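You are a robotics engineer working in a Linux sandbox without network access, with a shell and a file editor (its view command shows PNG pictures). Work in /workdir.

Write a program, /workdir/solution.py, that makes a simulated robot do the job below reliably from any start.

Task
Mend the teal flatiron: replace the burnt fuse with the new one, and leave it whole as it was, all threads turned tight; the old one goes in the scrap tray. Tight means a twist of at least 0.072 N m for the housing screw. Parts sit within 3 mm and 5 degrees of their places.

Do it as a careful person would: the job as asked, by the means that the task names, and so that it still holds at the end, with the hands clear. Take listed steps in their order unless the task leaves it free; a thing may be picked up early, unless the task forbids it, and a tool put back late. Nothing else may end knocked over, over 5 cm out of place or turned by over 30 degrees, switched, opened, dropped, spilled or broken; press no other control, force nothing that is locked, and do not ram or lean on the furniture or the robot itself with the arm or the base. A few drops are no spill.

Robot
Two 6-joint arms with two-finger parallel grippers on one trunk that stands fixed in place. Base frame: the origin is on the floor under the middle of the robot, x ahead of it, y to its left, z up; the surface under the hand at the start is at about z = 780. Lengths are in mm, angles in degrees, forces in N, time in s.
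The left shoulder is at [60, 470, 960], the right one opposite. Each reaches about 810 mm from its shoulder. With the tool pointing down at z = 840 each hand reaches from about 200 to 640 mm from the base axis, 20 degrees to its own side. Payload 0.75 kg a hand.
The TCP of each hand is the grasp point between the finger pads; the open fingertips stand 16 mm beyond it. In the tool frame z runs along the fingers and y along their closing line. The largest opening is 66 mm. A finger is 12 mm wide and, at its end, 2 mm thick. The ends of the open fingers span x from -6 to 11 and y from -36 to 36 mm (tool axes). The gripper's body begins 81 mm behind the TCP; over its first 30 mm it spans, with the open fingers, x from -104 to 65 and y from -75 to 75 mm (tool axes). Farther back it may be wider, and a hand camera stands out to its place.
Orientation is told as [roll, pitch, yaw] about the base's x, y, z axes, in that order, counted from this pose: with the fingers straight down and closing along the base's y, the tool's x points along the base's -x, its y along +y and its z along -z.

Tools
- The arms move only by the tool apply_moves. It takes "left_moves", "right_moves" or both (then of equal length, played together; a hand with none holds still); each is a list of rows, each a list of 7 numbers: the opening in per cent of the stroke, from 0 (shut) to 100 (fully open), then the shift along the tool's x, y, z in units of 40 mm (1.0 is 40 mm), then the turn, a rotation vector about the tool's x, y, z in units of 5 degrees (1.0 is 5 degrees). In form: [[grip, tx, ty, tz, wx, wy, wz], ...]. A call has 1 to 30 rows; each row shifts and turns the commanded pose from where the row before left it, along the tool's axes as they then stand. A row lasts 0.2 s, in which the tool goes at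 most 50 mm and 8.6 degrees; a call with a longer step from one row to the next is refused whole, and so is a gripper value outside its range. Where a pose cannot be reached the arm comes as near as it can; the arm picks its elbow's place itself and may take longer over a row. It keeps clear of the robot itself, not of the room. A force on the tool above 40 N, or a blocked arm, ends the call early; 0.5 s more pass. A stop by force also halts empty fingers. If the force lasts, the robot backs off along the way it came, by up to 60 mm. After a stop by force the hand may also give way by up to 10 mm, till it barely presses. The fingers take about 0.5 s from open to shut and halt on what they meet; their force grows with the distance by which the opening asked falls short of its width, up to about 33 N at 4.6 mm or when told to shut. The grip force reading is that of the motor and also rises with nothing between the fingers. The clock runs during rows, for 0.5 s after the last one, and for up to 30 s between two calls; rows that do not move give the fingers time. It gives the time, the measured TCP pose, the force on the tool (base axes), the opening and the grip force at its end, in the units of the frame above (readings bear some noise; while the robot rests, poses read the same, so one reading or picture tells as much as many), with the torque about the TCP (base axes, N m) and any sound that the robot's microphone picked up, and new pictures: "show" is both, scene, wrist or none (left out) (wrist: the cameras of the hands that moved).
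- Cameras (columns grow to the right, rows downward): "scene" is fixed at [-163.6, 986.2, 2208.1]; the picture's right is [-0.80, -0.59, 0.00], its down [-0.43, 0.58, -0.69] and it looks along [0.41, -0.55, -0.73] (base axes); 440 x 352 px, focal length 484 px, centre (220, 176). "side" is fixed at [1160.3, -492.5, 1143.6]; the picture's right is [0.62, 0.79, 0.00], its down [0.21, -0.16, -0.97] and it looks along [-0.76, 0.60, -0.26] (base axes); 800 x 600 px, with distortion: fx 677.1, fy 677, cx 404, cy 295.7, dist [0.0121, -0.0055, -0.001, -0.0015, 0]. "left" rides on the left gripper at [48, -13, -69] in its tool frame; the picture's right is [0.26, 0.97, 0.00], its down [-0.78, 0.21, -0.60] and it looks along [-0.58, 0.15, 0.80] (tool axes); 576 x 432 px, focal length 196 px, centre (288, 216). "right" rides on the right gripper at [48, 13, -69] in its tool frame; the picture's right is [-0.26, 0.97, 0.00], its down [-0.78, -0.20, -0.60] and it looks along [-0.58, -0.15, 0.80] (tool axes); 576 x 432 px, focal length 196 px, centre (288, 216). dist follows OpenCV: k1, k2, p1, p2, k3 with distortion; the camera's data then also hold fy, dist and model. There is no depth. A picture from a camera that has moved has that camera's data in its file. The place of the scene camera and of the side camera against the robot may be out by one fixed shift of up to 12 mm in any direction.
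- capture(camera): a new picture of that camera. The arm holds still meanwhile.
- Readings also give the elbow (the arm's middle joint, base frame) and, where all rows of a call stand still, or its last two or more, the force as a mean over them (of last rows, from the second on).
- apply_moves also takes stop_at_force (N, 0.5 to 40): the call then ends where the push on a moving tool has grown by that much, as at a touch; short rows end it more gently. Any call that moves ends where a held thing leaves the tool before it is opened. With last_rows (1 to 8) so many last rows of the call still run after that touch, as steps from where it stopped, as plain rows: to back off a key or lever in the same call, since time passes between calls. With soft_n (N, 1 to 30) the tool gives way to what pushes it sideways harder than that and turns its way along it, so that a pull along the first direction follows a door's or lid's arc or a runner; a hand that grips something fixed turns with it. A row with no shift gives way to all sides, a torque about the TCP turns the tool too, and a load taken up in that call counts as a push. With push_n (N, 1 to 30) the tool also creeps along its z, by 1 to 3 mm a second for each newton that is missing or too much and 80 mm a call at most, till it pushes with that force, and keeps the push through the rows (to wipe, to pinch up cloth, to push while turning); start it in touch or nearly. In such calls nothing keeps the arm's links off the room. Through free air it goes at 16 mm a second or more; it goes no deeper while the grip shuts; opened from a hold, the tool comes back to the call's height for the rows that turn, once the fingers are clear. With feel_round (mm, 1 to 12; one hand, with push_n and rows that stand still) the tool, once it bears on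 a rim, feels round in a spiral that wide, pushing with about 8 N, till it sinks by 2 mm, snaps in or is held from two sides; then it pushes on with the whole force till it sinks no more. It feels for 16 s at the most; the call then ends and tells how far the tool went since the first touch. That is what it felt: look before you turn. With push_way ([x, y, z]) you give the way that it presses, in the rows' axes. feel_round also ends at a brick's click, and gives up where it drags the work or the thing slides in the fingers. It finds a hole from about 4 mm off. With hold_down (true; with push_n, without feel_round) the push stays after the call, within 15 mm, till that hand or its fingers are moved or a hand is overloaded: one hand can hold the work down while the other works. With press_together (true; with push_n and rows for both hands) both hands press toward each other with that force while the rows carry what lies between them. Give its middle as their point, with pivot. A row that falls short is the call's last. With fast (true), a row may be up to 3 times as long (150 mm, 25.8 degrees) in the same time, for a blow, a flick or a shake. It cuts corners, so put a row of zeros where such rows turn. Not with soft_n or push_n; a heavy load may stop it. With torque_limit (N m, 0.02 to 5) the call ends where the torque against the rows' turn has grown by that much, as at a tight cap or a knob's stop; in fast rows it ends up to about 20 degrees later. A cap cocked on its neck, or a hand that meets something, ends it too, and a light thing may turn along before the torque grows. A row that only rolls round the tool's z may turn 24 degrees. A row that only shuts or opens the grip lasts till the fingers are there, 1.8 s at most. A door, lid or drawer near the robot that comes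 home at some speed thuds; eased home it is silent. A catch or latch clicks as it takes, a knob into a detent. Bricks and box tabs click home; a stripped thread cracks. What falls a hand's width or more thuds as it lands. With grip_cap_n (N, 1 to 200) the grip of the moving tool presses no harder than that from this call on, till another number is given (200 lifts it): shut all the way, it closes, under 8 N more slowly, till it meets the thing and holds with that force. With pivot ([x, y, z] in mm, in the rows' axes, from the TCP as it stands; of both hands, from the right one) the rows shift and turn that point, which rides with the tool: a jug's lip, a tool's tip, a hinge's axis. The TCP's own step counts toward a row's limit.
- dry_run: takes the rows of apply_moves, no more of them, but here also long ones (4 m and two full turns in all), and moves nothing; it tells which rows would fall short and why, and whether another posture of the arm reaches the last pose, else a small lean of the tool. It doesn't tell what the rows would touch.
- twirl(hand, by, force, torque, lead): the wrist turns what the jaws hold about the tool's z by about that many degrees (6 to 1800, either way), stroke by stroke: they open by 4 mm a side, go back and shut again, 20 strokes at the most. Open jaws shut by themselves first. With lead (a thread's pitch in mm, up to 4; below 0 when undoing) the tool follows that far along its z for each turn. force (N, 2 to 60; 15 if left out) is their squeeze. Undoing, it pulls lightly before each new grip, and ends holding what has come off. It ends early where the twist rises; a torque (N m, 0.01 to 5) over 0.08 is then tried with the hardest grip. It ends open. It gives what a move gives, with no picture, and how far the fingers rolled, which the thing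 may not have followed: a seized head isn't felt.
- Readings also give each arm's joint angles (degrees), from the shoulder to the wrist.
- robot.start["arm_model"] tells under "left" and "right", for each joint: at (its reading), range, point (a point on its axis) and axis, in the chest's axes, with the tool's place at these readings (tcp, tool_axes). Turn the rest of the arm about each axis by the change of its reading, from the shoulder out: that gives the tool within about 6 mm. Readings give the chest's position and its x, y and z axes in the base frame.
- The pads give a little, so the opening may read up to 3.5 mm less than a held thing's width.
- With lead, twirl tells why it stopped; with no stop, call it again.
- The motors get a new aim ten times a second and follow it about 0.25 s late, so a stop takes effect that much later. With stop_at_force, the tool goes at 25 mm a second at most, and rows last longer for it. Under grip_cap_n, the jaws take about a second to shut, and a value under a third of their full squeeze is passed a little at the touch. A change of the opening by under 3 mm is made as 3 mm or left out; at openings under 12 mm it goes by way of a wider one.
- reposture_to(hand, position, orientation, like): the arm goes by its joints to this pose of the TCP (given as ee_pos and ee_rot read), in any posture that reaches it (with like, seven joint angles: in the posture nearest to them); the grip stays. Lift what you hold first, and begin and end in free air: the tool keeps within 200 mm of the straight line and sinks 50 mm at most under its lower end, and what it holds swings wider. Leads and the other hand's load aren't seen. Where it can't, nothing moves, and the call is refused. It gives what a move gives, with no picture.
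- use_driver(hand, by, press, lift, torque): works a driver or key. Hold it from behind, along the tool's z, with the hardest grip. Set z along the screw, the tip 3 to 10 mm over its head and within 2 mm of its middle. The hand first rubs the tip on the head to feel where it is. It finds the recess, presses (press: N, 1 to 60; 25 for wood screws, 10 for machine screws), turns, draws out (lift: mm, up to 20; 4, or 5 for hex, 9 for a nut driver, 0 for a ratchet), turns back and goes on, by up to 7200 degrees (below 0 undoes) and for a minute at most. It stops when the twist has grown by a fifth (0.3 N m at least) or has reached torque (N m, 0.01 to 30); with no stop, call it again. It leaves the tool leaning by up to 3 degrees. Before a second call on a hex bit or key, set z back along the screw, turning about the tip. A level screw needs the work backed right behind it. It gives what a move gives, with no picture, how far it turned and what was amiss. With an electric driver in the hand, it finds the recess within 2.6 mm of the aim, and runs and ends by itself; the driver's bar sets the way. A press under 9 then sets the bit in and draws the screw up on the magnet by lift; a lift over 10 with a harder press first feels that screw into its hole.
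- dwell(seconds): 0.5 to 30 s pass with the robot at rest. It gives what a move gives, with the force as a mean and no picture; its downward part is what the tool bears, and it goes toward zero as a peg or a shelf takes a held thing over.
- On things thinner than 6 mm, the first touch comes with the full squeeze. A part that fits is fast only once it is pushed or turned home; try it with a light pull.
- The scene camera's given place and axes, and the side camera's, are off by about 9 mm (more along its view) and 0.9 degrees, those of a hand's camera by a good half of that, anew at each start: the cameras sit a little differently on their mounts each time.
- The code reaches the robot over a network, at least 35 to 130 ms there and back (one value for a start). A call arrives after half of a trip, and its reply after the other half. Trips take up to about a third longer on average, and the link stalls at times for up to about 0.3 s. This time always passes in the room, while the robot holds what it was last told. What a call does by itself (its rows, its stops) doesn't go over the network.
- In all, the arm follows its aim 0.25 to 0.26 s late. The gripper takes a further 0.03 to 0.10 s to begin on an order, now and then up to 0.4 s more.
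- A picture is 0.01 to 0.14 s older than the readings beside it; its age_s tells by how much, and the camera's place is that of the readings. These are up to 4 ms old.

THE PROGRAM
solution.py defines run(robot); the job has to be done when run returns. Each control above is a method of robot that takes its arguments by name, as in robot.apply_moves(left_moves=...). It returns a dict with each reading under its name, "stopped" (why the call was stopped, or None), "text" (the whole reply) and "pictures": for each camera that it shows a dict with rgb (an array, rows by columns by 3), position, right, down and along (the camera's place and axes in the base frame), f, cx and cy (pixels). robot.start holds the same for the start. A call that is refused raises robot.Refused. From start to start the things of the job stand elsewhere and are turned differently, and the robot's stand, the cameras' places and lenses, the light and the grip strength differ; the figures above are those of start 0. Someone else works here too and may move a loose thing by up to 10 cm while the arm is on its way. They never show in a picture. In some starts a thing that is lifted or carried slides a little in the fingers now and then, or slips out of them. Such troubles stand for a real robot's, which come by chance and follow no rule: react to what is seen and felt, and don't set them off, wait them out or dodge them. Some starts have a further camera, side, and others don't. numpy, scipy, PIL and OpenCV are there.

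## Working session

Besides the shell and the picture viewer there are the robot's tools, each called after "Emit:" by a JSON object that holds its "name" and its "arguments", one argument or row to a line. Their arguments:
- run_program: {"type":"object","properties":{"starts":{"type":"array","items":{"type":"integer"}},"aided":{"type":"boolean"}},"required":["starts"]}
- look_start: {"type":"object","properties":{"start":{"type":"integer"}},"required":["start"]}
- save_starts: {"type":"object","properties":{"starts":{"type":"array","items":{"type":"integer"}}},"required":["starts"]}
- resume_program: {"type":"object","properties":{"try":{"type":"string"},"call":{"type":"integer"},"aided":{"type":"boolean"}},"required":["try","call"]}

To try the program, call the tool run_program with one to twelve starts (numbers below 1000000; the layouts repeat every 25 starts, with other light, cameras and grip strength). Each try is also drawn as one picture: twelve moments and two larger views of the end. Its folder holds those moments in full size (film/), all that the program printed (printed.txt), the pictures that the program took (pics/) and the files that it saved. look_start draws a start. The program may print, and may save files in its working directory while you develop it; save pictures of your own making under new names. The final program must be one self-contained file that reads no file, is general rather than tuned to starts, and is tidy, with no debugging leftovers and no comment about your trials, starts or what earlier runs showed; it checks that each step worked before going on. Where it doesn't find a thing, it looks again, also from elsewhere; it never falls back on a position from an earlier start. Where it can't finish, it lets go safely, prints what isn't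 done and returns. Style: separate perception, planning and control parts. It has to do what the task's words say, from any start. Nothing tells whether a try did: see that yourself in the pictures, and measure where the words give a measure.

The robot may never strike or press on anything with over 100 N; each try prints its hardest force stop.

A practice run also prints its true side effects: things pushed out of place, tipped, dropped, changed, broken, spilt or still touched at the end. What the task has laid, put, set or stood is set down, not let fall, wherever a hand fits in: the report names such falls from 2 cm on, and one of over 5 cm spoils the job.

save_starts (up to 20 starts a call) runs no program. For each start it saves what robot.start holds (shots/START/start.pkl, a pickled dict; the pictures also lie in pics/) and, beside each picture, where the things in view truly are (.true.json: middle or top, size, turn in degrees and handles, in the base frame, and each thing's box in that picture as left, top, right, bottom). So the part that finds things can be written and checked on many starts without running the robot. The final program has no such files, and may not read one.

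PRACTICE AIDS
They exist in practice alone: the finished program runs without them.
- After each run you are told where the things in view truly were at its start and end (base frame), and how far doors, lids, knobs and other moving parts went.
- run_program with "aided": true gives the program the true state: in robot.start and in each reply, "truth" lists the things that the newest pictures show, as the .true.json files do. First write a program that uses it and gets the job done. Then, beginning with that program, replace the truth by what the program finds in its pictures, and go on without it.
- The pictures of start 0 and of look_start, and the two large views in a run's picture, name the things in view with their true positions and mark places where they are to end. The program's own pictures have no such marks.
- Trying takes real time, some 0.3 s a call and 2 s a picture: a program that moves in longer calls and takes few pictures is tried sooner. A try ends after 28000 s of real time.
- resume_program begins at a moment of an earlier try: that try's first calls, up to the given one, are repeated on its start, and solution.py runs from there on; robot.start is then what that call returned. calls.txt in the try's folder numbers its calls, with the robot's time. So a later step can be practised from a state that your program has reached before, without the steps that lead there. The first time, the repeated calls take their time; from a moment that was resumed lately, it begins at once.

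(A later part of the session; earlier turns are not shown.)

```bash
cd /workdir; cat src/a_geometry.py src/b_calib.py src/c_shapes.py
```

```text
import contextlib
import itertools
from collections import namedtuple

import cv2
import numpy as np
from scipy import ndimage
from scipy.interpolate import CubicSpline
from scipy.spatial import ConvexHull
from scipy.spatial.transform import Rotation

UP = np.array([0.0, 0.0, 1.0])
TOOL_DOWN = np.diag([-1.0, 1.0, -1.0])


def unit(v):
    return v / (np.linalg.norm(v, axis=-1, keepdims=True) + 1e-12)


def turn(vector):
    """Rotation matrix of a rotation vector given in degrees."""
    return cv2.Rodrigues(np.radians(np.asarray(vector, float)))[0]


def turn_of(matrix):
    """Rotation vector, in degrees, of a rotation matrix."""
    return Rotation.from_matrix(matrix[:3, :3]).as_rotvec(degrees=True)


def frame(position=(0, 0, 0), rotation=None):
    pose = np.eye(4)
    pose[:3, 3] = position
    if rotation is not None:
        pose[:3, :3] = rotation
    return pose


def inverse(pose):
    return frame(-pose[:3, :3].T @ pose[:3, 3], pose[:3, :3].T)


def apply(pose, points):
    return np.asarray(points, float) @ pose[:3, :3].T + pose[:3, 3]


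def shifted(pose, shift):
    return frame(shift) @ pose


def raised(pose, height):
    return shifted(pose, (0, 0, height))


def blend(a, b, share):
    """The pose that lies the given share of the way from a to b."""
    return frame(a[:3, 3] + share * (b[:3, 3] - a[:3, 3]),
                 a[:3, :3] @ turn(share * turn_of(a[:3, :3].T @ b[:3, :3])))


def offset(a, b):
    """Shift (mm) and turn (degrees) that lead from pose a to pose b, in base axes."""
    return np.r_[b[:3, 3] - a[:3, 3], turn_of(b[:3, :3] @ a[:3, :3].T)]


def heading(pose):
    return float(np.degrees(np.arctan2(pose[1, 0], pose[0, 0])))


def wrap(angle, period=360.0):
    return (angle + period / 2) % period - period / 2


def pose_of_reading(position, roll_pitch_yaw):
    return frame(position, Rotation.from_euler("xyz", roll_pitch_yaw, degrees=True).as_matrix() @ TOOL_DOWN)


class Chain:
    """Kinematics of one arm. Joints in degrees: swing, shoulder, elbow, twist, wrist, roll."""

    USED = [0, 1, 3, 4, 5, 6]
    FLANGE = np.array([[0.0, 0.0, 1.0], [0.0, 1.0, 0.0], [-1.0, 0.0, 0.0]])

    def __init__(self, model, chest):
        points = np.array(model["point"]) + chest
        mirror = np.sign(model["axis"][0][2])
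        self.signs = np.array([mirror, 1, 1, mirror, 1, mirror])
        self.shoulder = points[1]
        self.upper = np.linalg.norm(points[3] - points[1])
        self.fore = np.linalg.norm(points[5] - points[3])
        self.hand = np.linalg.norm(np.array(model["tcp"]) + chest - points[5])
        self.crank = 90 - model["at"][1] - np.degrees(np.arcsin((points[3] - points[1])[2] / self.upper))
        limits = np.sort(np.array(model["range"])[self.USED] * self.signs[:, None], axis=1)
        self.low, self.high = limits[:, 0], limits[:, 1]

    def joints_of(self, angles):
        return np.array(angles)[self.USED] * self.signs

    def forward(self, q, jacobian=False):
        """Tool pose, and if wanted its motion (mm, degrees) for one degree of each joint."""
        swing = turn([0, 0, q[0]])
        elbow = self.shoulder + swing @ turn([0, q[1] + self.crank, 0])[:, 2] * self.upper
        fore = swing @ turn([0, q[1] + q[2] - 90, 0])
        wrist = elbow + fore[:, 0] * self.fore
        hand = fore @ turn([q[3], 0, 0]) @ turn([0, q[4], 0])
        pose = frame(wrist + hand[:, 0] * self.hand, hand @ turn([q[5], 0, 0]) @ self.FLANGE)
        if not jacobian:
            return pose
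        axes = np.array([UP, swing[:, 1], swing[:, 1], fore[:, 0], hand[:, 1], hand[:, 0]])
        arms = pose[:3, 3] - np.array([self.shoulder, self.shoulder, elbow, wrist, wrist, wrist])
        return pose, np.vstack([np.radians(np.cross(axes, arms)).T, axes.T])

    def stretch(self, pose):
        """Distance of the wrist from the shoulder when the tool has this pose."""
        return np.linalg.norm(pose[:3, 3] - pose[:3, 2] * self.hand - self.shoulder)

    def solve(self, pose):
        """Elbow-up joints for a pose; the arm is fully stretched if the pose is too far."""
        wrist = pose[:3, 3] - pose[:3, 2] * self.hand - self.shoulder
        span = np.linalg.norm(wrist)
        bend = np.arccos(np.clip((span ** 2 - self.upper ** 2 - self.fore ** 2) / (2 * self.upper * self.fore), -1, 1))
        rise = np.arcsin(wrist[2] / span) + np.arctan2(self.fore * np.sin(bend), self.upper + self.fore * np.cos(bend))
        q = np.array([np.degrees(np.arctan2(wrist[1], wrist[0])), 90 - np.degrees(rise) - self.crank,
                      np.degrees(bend) + self.crank, 0, 0, 0])
        rest = (turn([0, 0, q[0]]) @ turn([0, q[1] + q[2] - 90, 0])).T @ pose[:3, :3] @ self.FLANGE.T
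        q[3:] = np.degrees([np.arctan2(rest[1, 0], -rest[2, 0]), np.arccos(np.clip(rest[0, 0], -1, 1)),
                            np.arctan2(rest[0, 1], rest[0, 2])])
        return q


class Calibration:
    """Maps an arm's joint readings to the true poses of its tool and camera.

    Values: joint offsets (6), sag of four joints under gravity (4), shift (3) and tilt (2) of the
    arm's foot, shift (3) and turn (3) of the camera on its mount.
    """

    SPREAD = np.array([2.0] * 3 + [2.5] * 3 + [0.4] * 4 + [7.0] * 3 + [0.7] * 2 + [4.0] * 3 + [0.4] * 3)

    def __init__(self, chain, mount):
        self.chain = chain
        self.mount = mount
        self.values = np.zeros(len(self.SPREAD))

    def _errors(self, q, values):
        errors = values[:6].copy()
        errors[1:5] += values[6:10] * self.chain.forward(q, True)[1][2, 1:5] / np.radians(500.0)
        return errors

    def _foot(self, values):
        pivot = self.chain.shoulder
        return frame(pivot + values[10:13], turn([values[13], values[14], 0])) @ frame(-pivot)

    def camera_in_tool(self, values=None):
        values = self.values if values is None else values
        return frame(values[15:18], turn(values[18:21])) @ self.mount

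    def tool(self, q, values=None):
        values = self.values if values is None else values
        return self._foot(values) @ self.chain.forward(q + self._errors(q, values))

    def camera(self, q, values=None):
        return self.tool(q, values) @ self.camera_in_tool(values)

    def stretch(self, pose):
        return self.chain.stretch(inverse(self._foot(self.values)) @ pose)

    def joints(self, pose):
        """The joint readings at which the tool truly has this pose."""
        true = self.chain.solve(inverse(self._foot(self.values)) @ pose)
        return true - self._errors(true - self.values[:6], self.values)


class Solid:
    """A convex piece of a thing. A crisp one is measured by its outline, and by its creases if they show."""

    def __init__(self, colour, *corners, crisp=True, creases=True):
        self.colour, self.crisp, self.creases = colour, crisp, creases
        self.corners = np.vstack(corners)
        self.middle = (self.corners.min(0) + self.corners.max(0)) / 2
        self.radius = np.linalg.norm(self.corners - self.middle, axis=1).max()
        self.hull = ConvexHull(self.corners)
        self.planes = np.unique(self.hull.equations.round(5), axis=0)

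    def edges(self, spacing):
        """Points along the edges, the edges' directions there and the planes of the two faces that meet."""
        hull = self.hull
        face, slot = np.nonzero(hull.neighbors > np.arange(len(hull.neighbors))[:, None])
        sides = hull.equations[np.c_[face, hull.neighbors[face, slot]]]
        first, second = (self.corners[hull.simplices[face, (slot + k) % 3]] for k in (1, 2))
        lengths = np.linalg.norm(second - first, axis=1)
        bent = np.sum(sides[:, 0, :3] * sides[:, 1, :3], axis=1) < 0.99999
        counts = np.maximum(lengths / spacing, 1).astype(int) * (bent & (lengths > 0.6))
        edge = np.repeat(np.arange(len(face)), counts)
        share = (np.arange(len(edge)) - (np.cumsum(counts) - counts)[edge] + 0.5) / counts[edge]
        return first[edge] + (second - first)[edge] * share[:, None], unit(second - first)[edge], sides[edge]


class Shape:
    """A rigid part made of solids, with points along its edges to measure it by and to keep clear of."""

    def __init__(self, *solids):
        self.solids = solids
        self.corners = np.vstack([solid.corners for solid in solids])
        edges = [solid.edges(2.5) for solid in solids]
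        points, self.tangents, self.sides = (np.vstack(each) for each in zip(*edges))
        counts = [len(each[0]) for each in edges]
        self.points, self.crisp = points, np.repeat([solid.crisp for solid in solids], counts)
        self.sharp = (np.repeat([solid.creases for solid in solids], counts)
                      & (np.sum(self.sides[:, 0, :3] * self.sides[:, 1, :3], axis=1) < 0.45))
        self.low, self.high = self.corners.min(0), self.corners.max(0)
        self.skin = points[np.unique(points // 6, axis=0, return_index=True)[1]]


PAINT = 0.1


def box(xs, ys, zs):
    ys = ys if np.ndim(ys) else (-ys, ys)
    return np.array(list(itertools.product(xs, ys, zs)), float)


def rod(x, y, radius, zs):
    angles = np.linspace(0, 2 * np.pi, 16, endpoint=False)
    return np.vstack([np.c_[x + radius * np.cos(angles), y + radius * np.sin(angles), np.full(16, z)] for z in zs])


def mark(x, y, radius, z):
    return rod(x, y, radius, (z, z + PAINT))


def layer(xs, widths, zs, between=(0, 1), inner=None):
    """Corners of a boat-shaped layer, from its half widths at even steps along x."""
    shares = np.linspace(*between, 15 if between == (0, 1) else 6)
    x = xs[0] + shares * (xs[1] - xs[0])
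    y = CubicSpline(np.linspace(0, 1, len(widths)), widths)(shares)
    other = -y if inner is None else np.full(len(y), inner)
    return np.vstack([np.c_[x, side, np.full(len(x), z)] for z in zs for side in (y, other)])


def rounded(xs, half_width, radius, zs):
    return np.vstack([rod(x, y, radius, zs) for x in (xs[0] + radius, xs[1] - radius)
                      for y in (radius - half_width, half_width - radius)])


def mirrored(corners):
    return corners * (1, -1, 1)


WOOD, TEAL, WHITE, RED = (165, 153, 125), (50, 135, 135), (215, 208, 198), (185, 65, 62)
BLACK, BLUE, STEEL, BRASS = (60, 62, 72), (165, 190, 195), (150, 148, 143), (150, 120, 45)
DARK, SOOT, PINK, BROWN = (36, 36, 36), (55, 45, 38), (185, 105, 90), (150, 115, 80)

# All parts of the iron are given where they sit in it: x toward its nose, z up from the job board.
SCREWS = {"rear": -107.9, "nose": 81}
NEEDLE_X, FUSE_X = 54.1, -70.8
FLOOR, POST_TOP, SKIRT_TOP, BOX_TOP, TANK_TOP, DECK, HANDLE_TOP = 12.9, 58.2, 29.8, 43.9, 55.0, 62.0, 133.3

BOARD = Shape(Solid(WOOD, box((-403.1, 377.2), (-219.9, 100.0), (-11.4, 0))))


def holder_walls(inner=(6.3, 18.3), outer=(8.5, 20.3), top=15.0):
    for side in (1, -1):
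        yield box((FUSE_X + side * inner[0], FUSE_X + side * outer[0]), outer[1], (FLOOR, top))
        yield box((FUSE_X - outer[0], FUSE_X + outer[0]), (side * inner[1], side * outer[1]), (FLOOR, top))


def fuse_piece(ys):
    half = 6.2
    return box((FUSE_X - half, FUSE_X + half), ys, (FLOOR, 23.9))


SOLEPLATE = Shape(
    Solid(STEEL, layer((-113.3, 111.5), (47.4, 51.7, 51.1, 44.3, 28.4, 3.5), (0, 6.8)), creases=False),
    Solid(STEEL, layer((-108.0, 98.0), (40.0, 45.0, 44.5, 39.0, 25.0, 2.0), (0, FLOOR)), crisp=False),
    Solid(PINK, box((6.9,), 35.6, (FLOOR, FLOOR + PAINT)), box((69.9,), 13.9, (FLOOR, FLOOR + PAINT))),
    Solid(BRASS, rod(NEEDLE_X, 0, 7.1, (FLOOR, 18.5))),
    *(Solid(BRASS, mark(-95.9, side * 28.5, 3.4, 19.0)) for side in (1, -1)),
    *(Solid(BRASS, wall, creases=False) for wall in holder_walls()),
    *(Solid(STEEL, rod(x, 0, 4.9, (FLOOR, POST_TOP)), creases=False) for x in SCREWS.values()),
    *(Solid(DARK, mark(x, 0, 2.8, POST_TOP)) for x in SCREWS.values()),
    Solid(DARK, box((-140.7, -123.6), 29.8, (7.0, 19.7)), creases=False),
    Solid(STEEL, box((-134.0, -131.9), 12.0, (19, 38.0))))

FUSE_END, FUSE_CAP = 18.1, 12.5
BURNT_FUSE = Shape(Solid(SOOT, fuse_piece(FUSE_END), creases=False))
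NEW_FUSE = Shape(
    Solid(WHITE, fuse_piece(FUSE_CAP)),
    *(Solid(BRASS, fuse_piece((side * FUSE_CAP, side * FUSE_END)), creases=False) for side in (1, -1)))

SKIRT = Shape(
    Solid(BLACK, layer((-123.6, 124.9), (54.9, 60.2, 60.0, 51.9, 33.4, 3.6), (SKIRT_TOP,)),
          layer((-123.4, 125.2), (55.0, 59.8, 59.9, 51.5, 32.5, 3.3), (6.2,))),
    Solid(BLACK, box((-42.8, 7.2), 14.0, (SKIRT_TOP,)), box((-43.5, 5.2), 12.1, (BOX_TOP,))),
    Solid(DARK, mark(-8.0, 0, 7.0, BOX_TOP)),
    Solid(DARK, box((-34.0, -26.0), 7.0, (BOX_TOP, BOX_TOP + PAINT))),
    Solid(DARK, mark(NEEDLE_X, 0, 4.4, SKIRT_TOP)))


def tank_layer(between, inner=None):
    return layer((-95.6, 68.8), (47.2, 49.4, 49.1, 45.5, 37.3, 24.3), (SKIRT_TOP, TANK_TOP), between, inner)


TANK_OPENING, TANK_SLOT = (31.4 / 100, 62.9 / 100), 15.0
TANK = Shape(
    Solid(BLUE, tank_layer((0, TANK_OPENING[0]))),
    Solid(BLUE, tank_layer((TANK_OPENING[1], 1))),
    Solid(BLUE, tank_layer(TANK_OPENING, TANK_SLOT)),
    Solid(BLUE, mirrored(tank_layer(TANK_OPENING, TANK_SLOT))),
    Solid(RED, rod(NEEDLE_X, 0, 7.9, (TANK_TOP, TANK_TOP + 1))),
    Solid(BLACK, mark(NEEDLE_X, 0, 4, TANK_TOP + 1), crisp=False))

HOUSING = Shape(
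    Solid(TEAL, layer((-122.5, 122.4), (53.2, 58.6, 58.4, 50.6, 32.7, 3.8), (29.5,)),
          layer((-119.5, 118.5), (49.8, 55.0, 54.6, 46.9, 29.3, 2.1), (59.3,)),
          layer((-115.4, 111.0), (44.3, 49.6, 51.7, 43.8, 24.9, 0.1), (DECK,))),
    Solid(TEAL, rounded((-91, 38), 42, 16, (61,)), rounded((-90, 36), 37, 18, (75,)), crisp=False),
    Solid(WHITE, rounded((-89, 34), 34, 20, (76,)), rounded((-88, 26), 16, 11, (113,)), crisp=False),
    Solid(TEAL, rounded((-88, 26), 16, 11, (113,)), rounded((-87, 24), 13, 10, (123,)), crisp=False),
    Solid(TEAL, rounded((-88.1, -40), 14.1, 6.8, (122.7,)), rod(10.2, 0, 14.4, (122.8,)),
          rounded((-87.7, -40), 14.6, 9.4, (125.9,)), rod(6.2, 0, 14.8, (126.0,)),
          rounded((-85.7, -40), 13.8, 10.7, (130.0,)), rod(1.7, 0, 13.9, (130.6,)),
          rounded((-76.3, -40), 10.0, 7.4, (133.4,)), rod(0.1, 0, 9.9, (133.2,)), creases=False))

HANDLE = Shape(*HOUSING.solids[1:])

NEEDLE = Shape(Solid(RED, rod(NEEDLE_X, 0, 10.9, (61.4, 80.8)), rod(NEEDLE_X, 0, 9.1, (81.7,))))

LOOSE_NEEDLE = Shape(Solid(RED, rod(NEEDLE_X, 0, 3, (16, DECK)), crisp=False),
                     Solid(RED, rod(NEEDLE_X, 0, 12, (DECK, 88)), crisp=False))

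HEEL_FACES = -140.4, -126.4
HEEL = Shape(
    Solid(WHITE, box(HEEL_FACES, 42.6, (18.8,)), box(HEEL_FACES, 44.8, (26.4,)), box(HEEL_FACES, 44.5, (42.9,)),
          box(HEEL_FACES, 35.4, (95.8,)), box(HEEL_FACES, 30.1, (102.3,)), box(HEEL_FACES, 22.9, (104.3,))),
    Solid(WHITE, box((-130, -93.3), 29.9, (62.4, 70.9))),
    Solid(DARK, mark(85.0, 0, 8.0, HEEL_FACES[0] - PAINT)[:, ::-1]))

HEADS = {end: Shape(Solid(STEEL, rod(x, 0, 3.9, (DECK, 65.2)), creases=False))
         for end, x in SCREWS.items()}

TRAY_FLOOR, TRAY_RIM = 4.0, rounded((-48.8, 48.8), 38.6, 6.1, (0, 20.6))
TRAY = Shape(Solid(RED, rounded((-48.8, 48.8), 38.6, 6.1, (0, TRAY_FLOOR)), creases=False),
             *(Solid(RED, TRAY_RIM[side * TRAY_RIM[:, axis] > inner], creases=False)
               for side in (1, -1) for axis, inner in enumerate((44.7, 34.5))))

# The finger on the tool's +y side when the hand is shut.
FINGER_WAIST = box((-14.3, 15.9), (3.6, 17.7), (-20,))
FINGER = Shape(
    Solid(DARK, box((-1.5, 8.4), (0.2, 1.9), (16.7,)), FINGER_WAIST, creases=False),
    Solid(DARK, FINGER_WAIST, box((-20, 21), (1, 26), (-36,)), box((-28, 28), (1, 29), (-58, -78)), crisp=False))
PALM = Shape(Solid(DARK, box((-104, 65), 80, (-76, -210))), Solid(DARK, box((38, 62), 30, (-61, -76))))

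# Room that one hand leaves round the other.
OTHER_HAND = Shape(Solid(DARK, box((-12, 19), 12, (20,)), box((-44, 44), 45, (-60,))),
                   Solid(DARK, box((-122, 83), 98, (-56, -230))))

# Room that the hands stay out of without looking: behind the board, and while travelling close over it.
BACKDROP = Shape(Solid(DARK, box((-500, 500), (-400, -245), (-12, 260))))
ODDS_AND_ENDS = Shape(Solid(DARK, box((-500, 500), (-400, 200), (-12, 24))))
```

```bash
cd /workdir; cat src/c_vision.py
```

```text
EDGE_TRUST = 0.5
UNSEEN = 0.12


def tone(rgb):
    return np.log(np.asarray(rgb, np.float32) + 10)


def likeness(tones, wanted):
    """How well colours agree, from 0 to 1. Light and shade count less than hue."""
    gap = tones - wanted
    level = gap.mean(-1)
    allowed = 0.07 + 0.3 * np.linalg.norm(wanted - wanted.mean(-1, keepdims=True), axis=-1)
    hue = np.sum((gap - level[..., None]) ** 2, axis=-1) / allowed ** 2
    return 1 / (1 + hue + (level / 0.45) ** 2)


class Thing:
    """Shapes that move as one, and where they are."""

    def __init__(self, shapes, pose, name=""):
        self.shapes, self.pose, self.name = list(shapes), pose, name

    @property
    def solids(self):
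        return [solid for shape in self.shapes for solid in shape.solids]

    @property
    def corners(self):
        return np.vstack([shape.corners for shape in self.shapes])

    @property
    def middle(self):
        corners = self.corners
        return (corners.min(0) + corners.max(0)) / 2

    @property
    def foot(self):
        """The height, in its own frame, of what it stands on."""
        return self.shapes[0].corners[:, 2].min()

    @property
    def place(self):
        return apply(self.pose, self.middle)

    @property
    def size(self):
        return np.linalg.norm(np.ptp(self.corners, axis=0))

    @property
    def fewest_edges(self):
        """How many edge points have to be in view to tell it from something else."""
        return 0.4 * self.size

    @property
    def headings(self):
        """The turns at which to try it in a search: half a circle if both its ends look alike."""
        return range(0, 180 if self.shapes[0] in (NEW_FUSE, BURNT_FUSE, TRAY) else 360, 12)

    def at(self, pose):
        return Thing(self.shapes, pose)


def fingers_of(tool, gap):
    return [Thing([FINGER], tool @ np.diag([1.0, side, 1.0, 1.0]) @ frame((0, gap / 2, 0))) for side in (1, -1)]


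def cast(origin, rays, things):
    """Follows unit rays to what they hit first: its distance, its colour, the light on it, the thing's index."""
    count = len(rays)
    depth, colour, light, owner = np.full(count, np.inf), np.zeros((count, 3)), np.ones(count), np.full(count, -1)
    for index, thing in enumerate(things):
        eye, ways = apply(inverse(thing.pose), origin), rays @ thing.pose[:3, :3]
        for solid in thing.solids:
            toward = solid.middle - eye
            near = np.flatnonzero(toward @ toward - (ways @ toward) ** 2 < solid.radius ** 2)
            slope = ways[near] @ solid.planes[:, :3].T
            reach = -(solid.planes[:, :3] @ eye + solid.planes[:, 3]) / np.where(slope == 0, 1e-12, slope)
            entries = np.where(slope < 0, reach, -np.inf)
            entry = entries.max(1)
            hit = (entry > 0) & (entry < np.where(slope >= 0, reach, np.inf).min(1)) & (entry < depth[near])
            near = near[hit]
            depth[near], colour[near], owner[near] = entry[hit], solid.colour, index
            light[near] = 0.7 + 0.3 * solid.planes[entries[hit].argmax(1), :3] @ thing.pose[2, :3]
    return depth, colour, light, owner


class View:
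    """What a hand's camera sees at given joint readings and opening."""

    def __init__(self, picture, calibration, q, gap):
        self.rgb = picture["rgb"]
        self.f, self.centre = picture["f"], np.array([picture["cx"], picture["cy"]])
        self.size = np.array(self.rgb.shape[1::-1])
        self.calibration, self.q, self.gap = calibration, q, gap
        self.refresh()

    def refresh(self):
        self.camera, self.tool = self.calibration.camera(self.q), self.calibration.tool(self.q)
        self.eye = self.camera[:3, 3]
        self.fingers = fingers_of(self.tool, self.gap)

    def project(self, points, camera=None):
        camera = self.camera if camera is None else camera
        local = (points - camera[:3, 3]) @ camera[:3, :3]
        return local[..., :2] / np.maximum(local[..., 2:], 1e-3) * self.f + self.centre

    def rays(self, pixels):
        return unit(np.c_[(pixels - self.centre) / self.f, np.ones(len(pixels))]) @ self.camera[:3, :3].T

    def inside(self, pixels, margin=4):
        return ((pixels > margin) & (pixels < self.size - margin)).all(-1)

    def colours(self, pixels):
        grid = (pixels - 0.5).astype(np.float32).reshape(len(pixels), -1, 2)
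        found = cv2.remap(self.rgb, grid, None, cv2.INTER_LINEAR, borderMode=cv2.BORDER_REPLICATE)
        return found.reshape(*pixels.shape[:-1], 3)

    def pixel_grid(self, step):
        return np.mgrid[step / 2:self.size[0]:step, step / 2:self.size[1]:step].reshape(2, -1).T

    def develop(self, gains):
        """Smooths the grain and applies colour gains."""
        self.rgb = cv2.GaussianBlur(self.rgb.astype(np.float32), (0, 0), 0.6) * np.float32(gains)

    def balance(self, board, others):
        """Takes the camera's colour cast and exposure out, going by the bare board. Returns the gains."""
        pixels = self.pixel_grid(10)
        bare = cast(self.eye, self.rays(pixels), [board] + others + self.fingers)[3] == 0
        if bare.sum() >= 25:
            gains = np.array(WOOD) / np.maximum(np.median(self.colours(pixels[bare]), axis=0), 1)
            if np.ptp(np.log(gains)) < 0.45 and abs(np.log(gains.mean())) < 0.8:
                self.rgb = self.rgb * np.float32(gains)
                return gains
        return np.ones(3)


class Outline:
    """The edge points of a thing that a view should show, and where it does show them."""

    def __init__(self, view, thing, others):
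        self.view = view
        eye = np.r_[apply(inverse(thing.pose), view.eye), 1]
        facing = np.vstack([shape.sides @ eye for shape in thing.shapes]) > 0
        sharp = np.concatenate([shape.sharp for shape in thing.shapes])
        crisp = np.concatenate([shape.crisp for shape in thing.shapes])
        index = np.flatnonzero(crisp & ((facing[:, 0] != facing[:, 1]) | (facing.all(1) & sharp)))
        points = np.vstack([shape.points for shape in thing.shapes])[index]
        tangents = np.vstack([shape.tangents for shape in thing.shapes])[index]
        places = apply(thing.pose, points)
        pixels = view.project(places)
        along = view.project(apply(thing.pose, points + 0.1 * tangents)) - pixels
        normals = unit(along)[:, ::-1] * (1, -1)
        distance = np.linalg.norm(places - view.eye, axis=1)
        keep = np.flatnonzero(view.inside(pixels) & (np.linalg.norm(along, axis=1) * distance > 0.03 * view.f))
        scene = [thing] + others
        keep = keep[cast(view.eye, view.rays(pixels[keep]), scene)[0] > distance[keep] - 0.8]
        keep = keep[np.unique(np.c_[pixels[keep] // 3, np.abs(normals[keep, 0]) > 0.7], axis=0, return_index=True)[1]]
        probes = (pixels[keep, None] + normals[keep, None] * np.array([[-1.5], [1.5], [-4], [4]])).reshape(-1, 2)
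        depth, colour, light, owner = cast(view.eye, view.rays(probes), scene)
        hidden = ((owner > 0) & (depth < np.repeat(distance[keep], 4) - 3)).reshape(-1, 4).any(1)
        known, wanted = (owner >= 0).reshape(-1, 4), tone(colour * light[:, None]).reshape(-1, 4, 3)
        clear = ~hidden & (np.linalg.norm(wanted[:, 0] - wanted[:, 1], axis=1) > 0.15)
        keep, known, wanted = keep[clear], known[clear], wanted[clear]
        self.points, self.normals, self.pixels = points[keep], normals[keep], pixels[keep]
        self.known, self.wanted = known[:, :2], wanted[:, :2]
        crowded = (np.linalg.norm(wanted[:, :2] - wanted[:, 2:], axis=2) > 0.5).any(1)
        self.worth = np.where(crowded, 0.35, 1.0)
        self.weights = np.zeros(len(keep))

    def search(self, reach):
        """Looks across each edge, so many pixels either way, for a step between the colours that belong there."""
        if not len(self.points):
            return self
        steps = np.arange(-reach - 3, reach + 4)
        line = self.pixels[:, None] + self.normals[:, None] * steps[:, None]
        along = self.normals[:, None, ::-1] * (1, -1)
        profile = sum(self.view.colours(line + along * k) for k in (-1, 0, 1)) / 3
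        slope = np.linalg.norm(profile[:, 2:] - profile[:, :-2], axis=2)[:, 1:-1]
        before, at, after = slope[:, :-2], slope[:, 1:-1], slope[:, 2:]
        tones = tone(profile)
        sides = tones[:, 1:-5], tones[:, 5:-1]
        change = sides[1] - sides[0]
        strength = np.linalg.norm(change, axis=2)
        score = np.minimum(strength / 0.25, 1) * (strength > 0.06) * (at >= before) * (at > after)
        for k in (0, 1):
            fits = likeness(sides[k], self.wanted[:, None, k])
            score *= np.where(self.known[:, k, None], 0.2 + 0.8 * fits, 0.7) ** 0.7
        agreement = np.sum(unit(change) * unit(self.wanted[:, 1] - self.wanted[:, 0])[:, None], axis=2)
        score *= np.where(self.known.all(1)[:, None], np.clip(0.55 + 0.6 * agreement, 0.15, 1), 1)
        best = np.arange(len(score)), (score * np.sqrt(at) * np.exp(-(steps[3:-3] / (reach + 1)) ** 2)).argmax(1)
        fine = 0.5 * (after[best] - before[best]) / np.maximum(2 * at[best] - before[best] - after[best], 1e-3)
        self.pixels = self.pixels + self.normals * (steps[3:-3][best[1]] + np.clip(fine, -0.5, 0.5))[:, None]
        self.weights = np.minimum(score[best] / 0.35, 1) * self.worth
        return self

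    def misses(self, pose, camera=None):
        """Pixels by which the edges found lie off those of the thing at a pose."""
        return np.sum((self.view.project(apply(pose, self.points), camera) - self.pixels) * self.normals, axis=1)

    def doubt(self, thing, spread):
        """How unsure the thing's pose would remain if all these edges were found."""
        covariance = robust_fit(lambda change: self.misses(moved(thing.pose, thing.middle, change)),
                                self.worth, np.zeros(6), np.array(spread, float), 1, rounds=1)[1]
        return np.sqrt(np.diag(covariance))


def robust_fit(misses, weights, values, spread, scale, rounds=3):
    """Values, expected within their spread of zero, that make most of the misses small; and their covariance."""
    now = misses(values)
    jacobian = np.column_stack([(misses(values + step) - now) / 0.01 for step in np.diag(spread) * 0.01])
    for _ in range(rounds):
        trust = weights / (1 + (now / scale) ** 2) ** 2 * EDGE_TRUST
        system = jacobian.T @ (jacobian * trust[:, None]) + np.eye(len(values))
        values = values - spread * np.linalg.solve(system, jacobian.T @ (now * trust) + values / spread)
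        now = misses(values)
    return values, np.linalg.inv(system) * np.outer(spread, spread)


def moved(pose, pivot, change):
    """A pose after a shift and a turn about a pivot, all in its own axes."""
    return pose @ frame(pivot + change[:3], turn(change[3:])) @ frame(-pivot)


class Sighting:
    """A thing's pose as fitted to its edges in some views, and how well they bear it out."""

    def __init__(self, views, thing, others, spread, reaches=(8, 5, 3, 2), pivot=None):
        pivot = thing.middle if pivot is None else pivot
        change, self.pose = np.zeros(6), thing.pose
        for reach in reaches:
            self.outlines = [Outline(view, thing.at(self.pose), others + view.fingers).search(reach) for view in views]
            weights = np.concatenate([outline.weights for outline in self.outlines])
            change, covariance = robust_fit(lambda c: self.misses(moved(thing.pose, pivot, c)), weights, change,
                                            np.array(spread, float), 0.6 * reach)
            self.pose = moved(thing.pose, pivot, change)
        self.count = len(weights)
        worth = sum(outline.worth.sum() for outline in self.outlines)
        self.quality = float(np.sum(weights * (np.abs(self.misses(self.pose)) < 1.2)) / (worth + 4))
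        self.doubt = np.sqrt(np.diag(covariance))

    @property
    def borne_out(self):
        return self.quality > 0.5 or self.quality > 0.38 and self.count > 200

    def misses(self, pose):
        return np.concatenate([outline.misses(pose) for outline in self.outlines])


def patches(eye, thing, board):
    """Spots on a thing and on the board round it, as seen from a point, and their colours."""
    middle, radius = thing.place, thing.size * 0.6
    across = np.linalg.svd((middle - eye)[None])[2][1:]
    rays = unit(middle - eye + np.mgrid[-1:1:26j, -1:1:26j].reshape(2, -1).T @ across * radius)
    depth, colour, _, owner = cast(eye, rays, [thing])
    own = owner == 0
    round_it = ndimage.binary_dilation(own.reshape(26, 26), iterations=2).ravel() & ~own & (rays[:, 2] < -0.1)
    depth[round_it], colour[round_it] = (board.pose[2, 3] - eye[2]) / rays[round_it, 2], WOOD
    used = own | round_it
    return eye + rays[used] * depth[used, None], colour[used]


def candidates(views, thing, board, screens, radius, turns, count=4):
    """The poses within a radius and a set of turns at which a thing's colours fit the views best."""
    size, middle = thing.size, thing.place
    step = np.clip(size / 20, 3, 10)
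    axis = np.arange(-(radius // step), radius // step + 1) * step
    shifts = np.stack(np.meshgrid(axis, axis, [0], indexing="ij"), -1).reshape(-1, 3)
    poses = [frame(middle, turn([0, 0, angle])) @ frame(-middle) @ thing.pose for angle in turns]
    scores = np.zeros((len(poses), len(shifts)))
    for view in views:
        covered = cast(view.eye, view.rays(view.pixel_grid(4)), screens + view.fingers)[3] >= 0
        shown = np.kron(~covered.reshape(view.size // 4).T, np.ones((4, 4), bool))
        tones = tone(view.rgb)
        fits = {colour: likeness(tones, tone(np.array(colour) * 0.9)) ** 2
                for colour in {solid.colour for solid in thing.solids} | {WOOD}}
        maps = {colour: np.float32(np.where(shown, fit / (sum(fits.values()) + 0.06), UNSEEN))
                for colour, fit in fits.items()}
        moves = np.float32(shifts @ view.camera[:3, :3])[:, None]
        for score, pose in zip(scores, poses):
            places, colours = patches(view.eye, thing.at(pose), board)
            kinds, kind, counts = np.unique(colours, axis=0, return_inverse=True, return_counts=True)
            for index, colour in enumerate(map(tuple, kinds)):
                local = np.float32(apply(inverse(view.camera), places[kind.ravel() == index])) + moves
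                pixels = local[..., :2] / np.maximum(local[..., 2:], 1) * np.float32(view.f) + np.float32(view.centre)
                found = np.concatenate([cv2.remap(maps[colour], part, None, cv2.INTER_NEAREST, borderValue=UNSEEN)
                                        for part in np.array_split(pixels, len(pixels) // 30000 + 1)])
                score += np.log(found.mean(1) + 0.02) * np.sqrt(counts[index]) / np.sqrt(counts).sum()
    scores = np.exp(scores / len(views))
    found = []
    for _ in range(count):
        k, i = np.unravel_index(scores.argmax(), scores.shape)
        if scores[k, i] > 1.5 * UNSEEN:
            found.append((scores[k, i], shifted(poses[k], shifts[i])))
        scores[np.ix_(np.abs(wrap(np.array(turns) - turns[k])) < 35,
                      np.linalg.norm(shifts - shifts[i], axis=1) < size / 4)] = -1
    return found


def find_head(view, place, reach=10.0):
    """Where, level with a place and near it, a screw's head shows as a disc on the teal deck; or None."""
    step = 0.3
    axis = np.arange(-reach - 6, reach + 6, step)
    places = place + np.stack(np.meshgrid(axis, axis, [0], indexing="ij"), -1)[:, :, 0]
    tones = tone(view.colours(view.project(places)))
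    teal = np.clip((tones[..., 1:].mean(-1) - tones[..., 0]) / 0.4, 0, 1)
    shown = cast(view.eye, unit(places.reshape(-1, 3) - view.eye), view.fingers)[3].reshape(teal.shape) < 0
    shown = np.float32(ndimage.binary_erosion(shown, iterations=2))
    radius = np.hypot(*np.mgrid[-20:21, -20:21]) * step

    def mean(zone, if_hidden):
        kernel = np.float32(zone / zone.sum())
        return (cv2.filter2D(teal * shown, -1, kernel) + 0.03 * if_hidden) / (cv2.filter2D(shown, -1, kernel) + 0.03)

    contrast = (mean((radius > 4.1) & (radius < 5.9), 0) - mean(radius < 3.9, 1))[20:-20, 20:-20]
    best = np.unravel_index(contrast.argmax(), contrast.shape)
    return places[20:-20, 20:-20][best] if contrast[best] > 0.4 else None


def calibrate(calibration, outlines, finger_outlines, things, spreads, scale):
    """Fits an arm's calibration, and the poses of some things, to edges found in its views.

    outlines holds one list of Outlines for each thing; finger_outlines holds (Outline, which finger).
    """
    count = len(calibration.SPREAD)
    views = {id(outline.view): outline.view for group in outlines for outline in group}

    def poses(values):
        return [moved(thing.pose, thing.middle, change) for thing, change in zip(things, values[count:].reshape(-1, 6))]

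    def misses(values):
        cameras = {key: calibration.camera(view.q, values[:count]) for key, view in views.items()}
        mount = calibration.camera_in_tool(values[:count])
        return np.concatenate(
            [outline.misses(pose, cameras[id(outline.view)])
             for group, pose in zip(outlines, poses(values)) for outline in group]
            + [outline.misses(fingers_of(np.eye(4), outline.view.gap)[k].pose, mount) for outline, k in finger_outlines])

    weights = np.concatenate([outline.weights * 0.3 for group in outlines for outline in group]
                             + [outline.weights * 0.3 for outline, _ in finger_outlines])
    values = robust_fit(misses, weights, np.r_[calibration.values, np.zeros(6 * len(things))],
                        np.r_[calibration.SPREAD, np.ravel(spreads)], scale)[0]
    calibration.values = values[:count]
    for thing, pose in zip(things, poses(values)):
        thing.pose = pose
    for view in views.values():
        view.refresh()


class BoardMap:
    """Which cells of the job board were last seen bare."""

    CELL = 5.0

    def __init__(self, board):
        self.board = board
        low, high = board.corners.min(0), board.corners.max(0)
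        grid = np.mgrid[low[0] + 2:high[0]:self.CELL, low[1] + 2:high[1]:self.CELL, 0:1]
        self.cells = np.moveaxis(grid, 0, -1)[:, :, 0]
        self.bare = np.zeros(self.cells.shape[:2], bool)
        self.steepness = np.zeros(self.bare.shape)

    def update(self, view, things):
        """Takes in a view, except where one from more straight above has told already."""
        places = apply(self.board.pose, self.cells)
        rays = unit(places - view.eye)
        seen = view.inside(view.project(places)) & (np.linalg.norm(places - view.eye, axis=2) < 620)
        seen[seen] = cast(view.eye, rays[seen], things + view.fingers)[3] < 0
        steepness = -rays[..., 2]
        seen = ndimage.binary_erosion(seen, iterations=2, border_value=1)
        seen &= steepness > np.clip(self.steepness, 0.4, 0.8)
        spots = places[:, :, None] + box((-2, 0, 2), (-2, 0, 2), (0,))
        gap = tone(view.colours(view.project(spots))) - tone(WOOD)
        levels = gap.mean(-1)
        level, hue = levels.mean(-1), np.linalg.norm((gap - levels[..., None]).mean(-2), axis=-1)
        bare = (hue < 0.085) & (level > -0.5) & (level < 0.2) & (np.ptp(levels, axis=-1) < 0.2)
        self.bare[seen], self.steepness[seen] = bare[seen], steepness[seen]

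    def covered(self, thing, margin):
        """The cells under a thing, and those within a margin of it."""
        corners = apply(inverse(self.board.pose) @ thing.pose, thing.corners)[:, :2]
        sides = ConvexHull(corners).equations
        return (self.cells[..., :2] @ sides[:, :2].T + sides[:, 2]).max(-1) < margin


class Bench:
    """What is known of the things at the bench, kept up to date from views."""

    LYING = (4, 4, 1.0, 0.4, 0.4, 3)
    CLOSE = (2, 2, 1.0, 0.4, 0.4, 1.5)
    UNSURE = (8, 8, 10, 4, 4, 6)
    FAR = (22, 16, 12, 10, 8, 6, 5, 4, 3, 2)

    def __init__(self, iron):
        self.iron = iron
        self.board = Thing([BOARD], iron.pose)
        self.map = BoardMap(self.board)
        self.loose, self.hands = [], []

    def others(self, *left_out):
        return [thing for thing in [self.iron] + self.loose + self.hands if thing not in left_out]

    def laid(self, thing, place, yaw, on=None):
        """The pose of a thing that stands on the board, or at a height, with its middle over a place."""
        height = self.board.pose[2, 3] if on is None else on
        return frame((place[0], place[1], height), turn([0, 0, yaw])) @ frame(-np.r_[thing.middle[:2], thing.foot])

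    def ground(self, thing):
        """The height of what a thing stands on: the board, or the floor of the tray."""
        in_tray = any(TRAY in other.shapes and np.linalg.norm(other.place - thing.place) < 40
                      for other in self.others(thing))
        return self.board.pose[2, 3] + TRAY_FLOOR * in_tray

    def sighting(self, thing, views, spread, pose=None, **options):
        return Sighting(views, thing if pose is None else thing.at(pose), self.others(thing) + [self.board],
                        spread, **options)

    def confirm(self, thing, views, spread=LYING):
        """Corrects a thing's pose if the views show it about where it was."""
        level = self.laid(thing, thing.place, heading(thing.pose), self.ground(thing))
        seen = self.sighting(thing, views, spread, level)
        if not seen.borne_out:
            return False
        thing.pose = seen.pose
        return True

    def seek(self, thing, views, radius, turns=range(0, 360, 12), spread=LYING, reaches=(8, 5, 3, 2)):
        """Searches the views for a thing that may have been shifted and turned."""
        best, best_pose = 0, None
        for score, pose in candidates(views, thing, self.board, [], radius, turns):
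            pose = self.sighting(thing, views, np.multiply(spread, (2, 2, 1.5, 1.2, 1.2, 2.5)), pose,
                                 reaches=reaches).pose
            seen = self.sighting(thing, views, spread, pose, reaches=(4, 2, 2))
            if seen.quality > 0.55 and seen.count >= thing.fewest_edges and seen.quality + score > best:
                best, best_pose = seen.quality + score, seen.pose
        if best_pose is not None:
            thing.pose = best_pose
        return best_pose is not None
```

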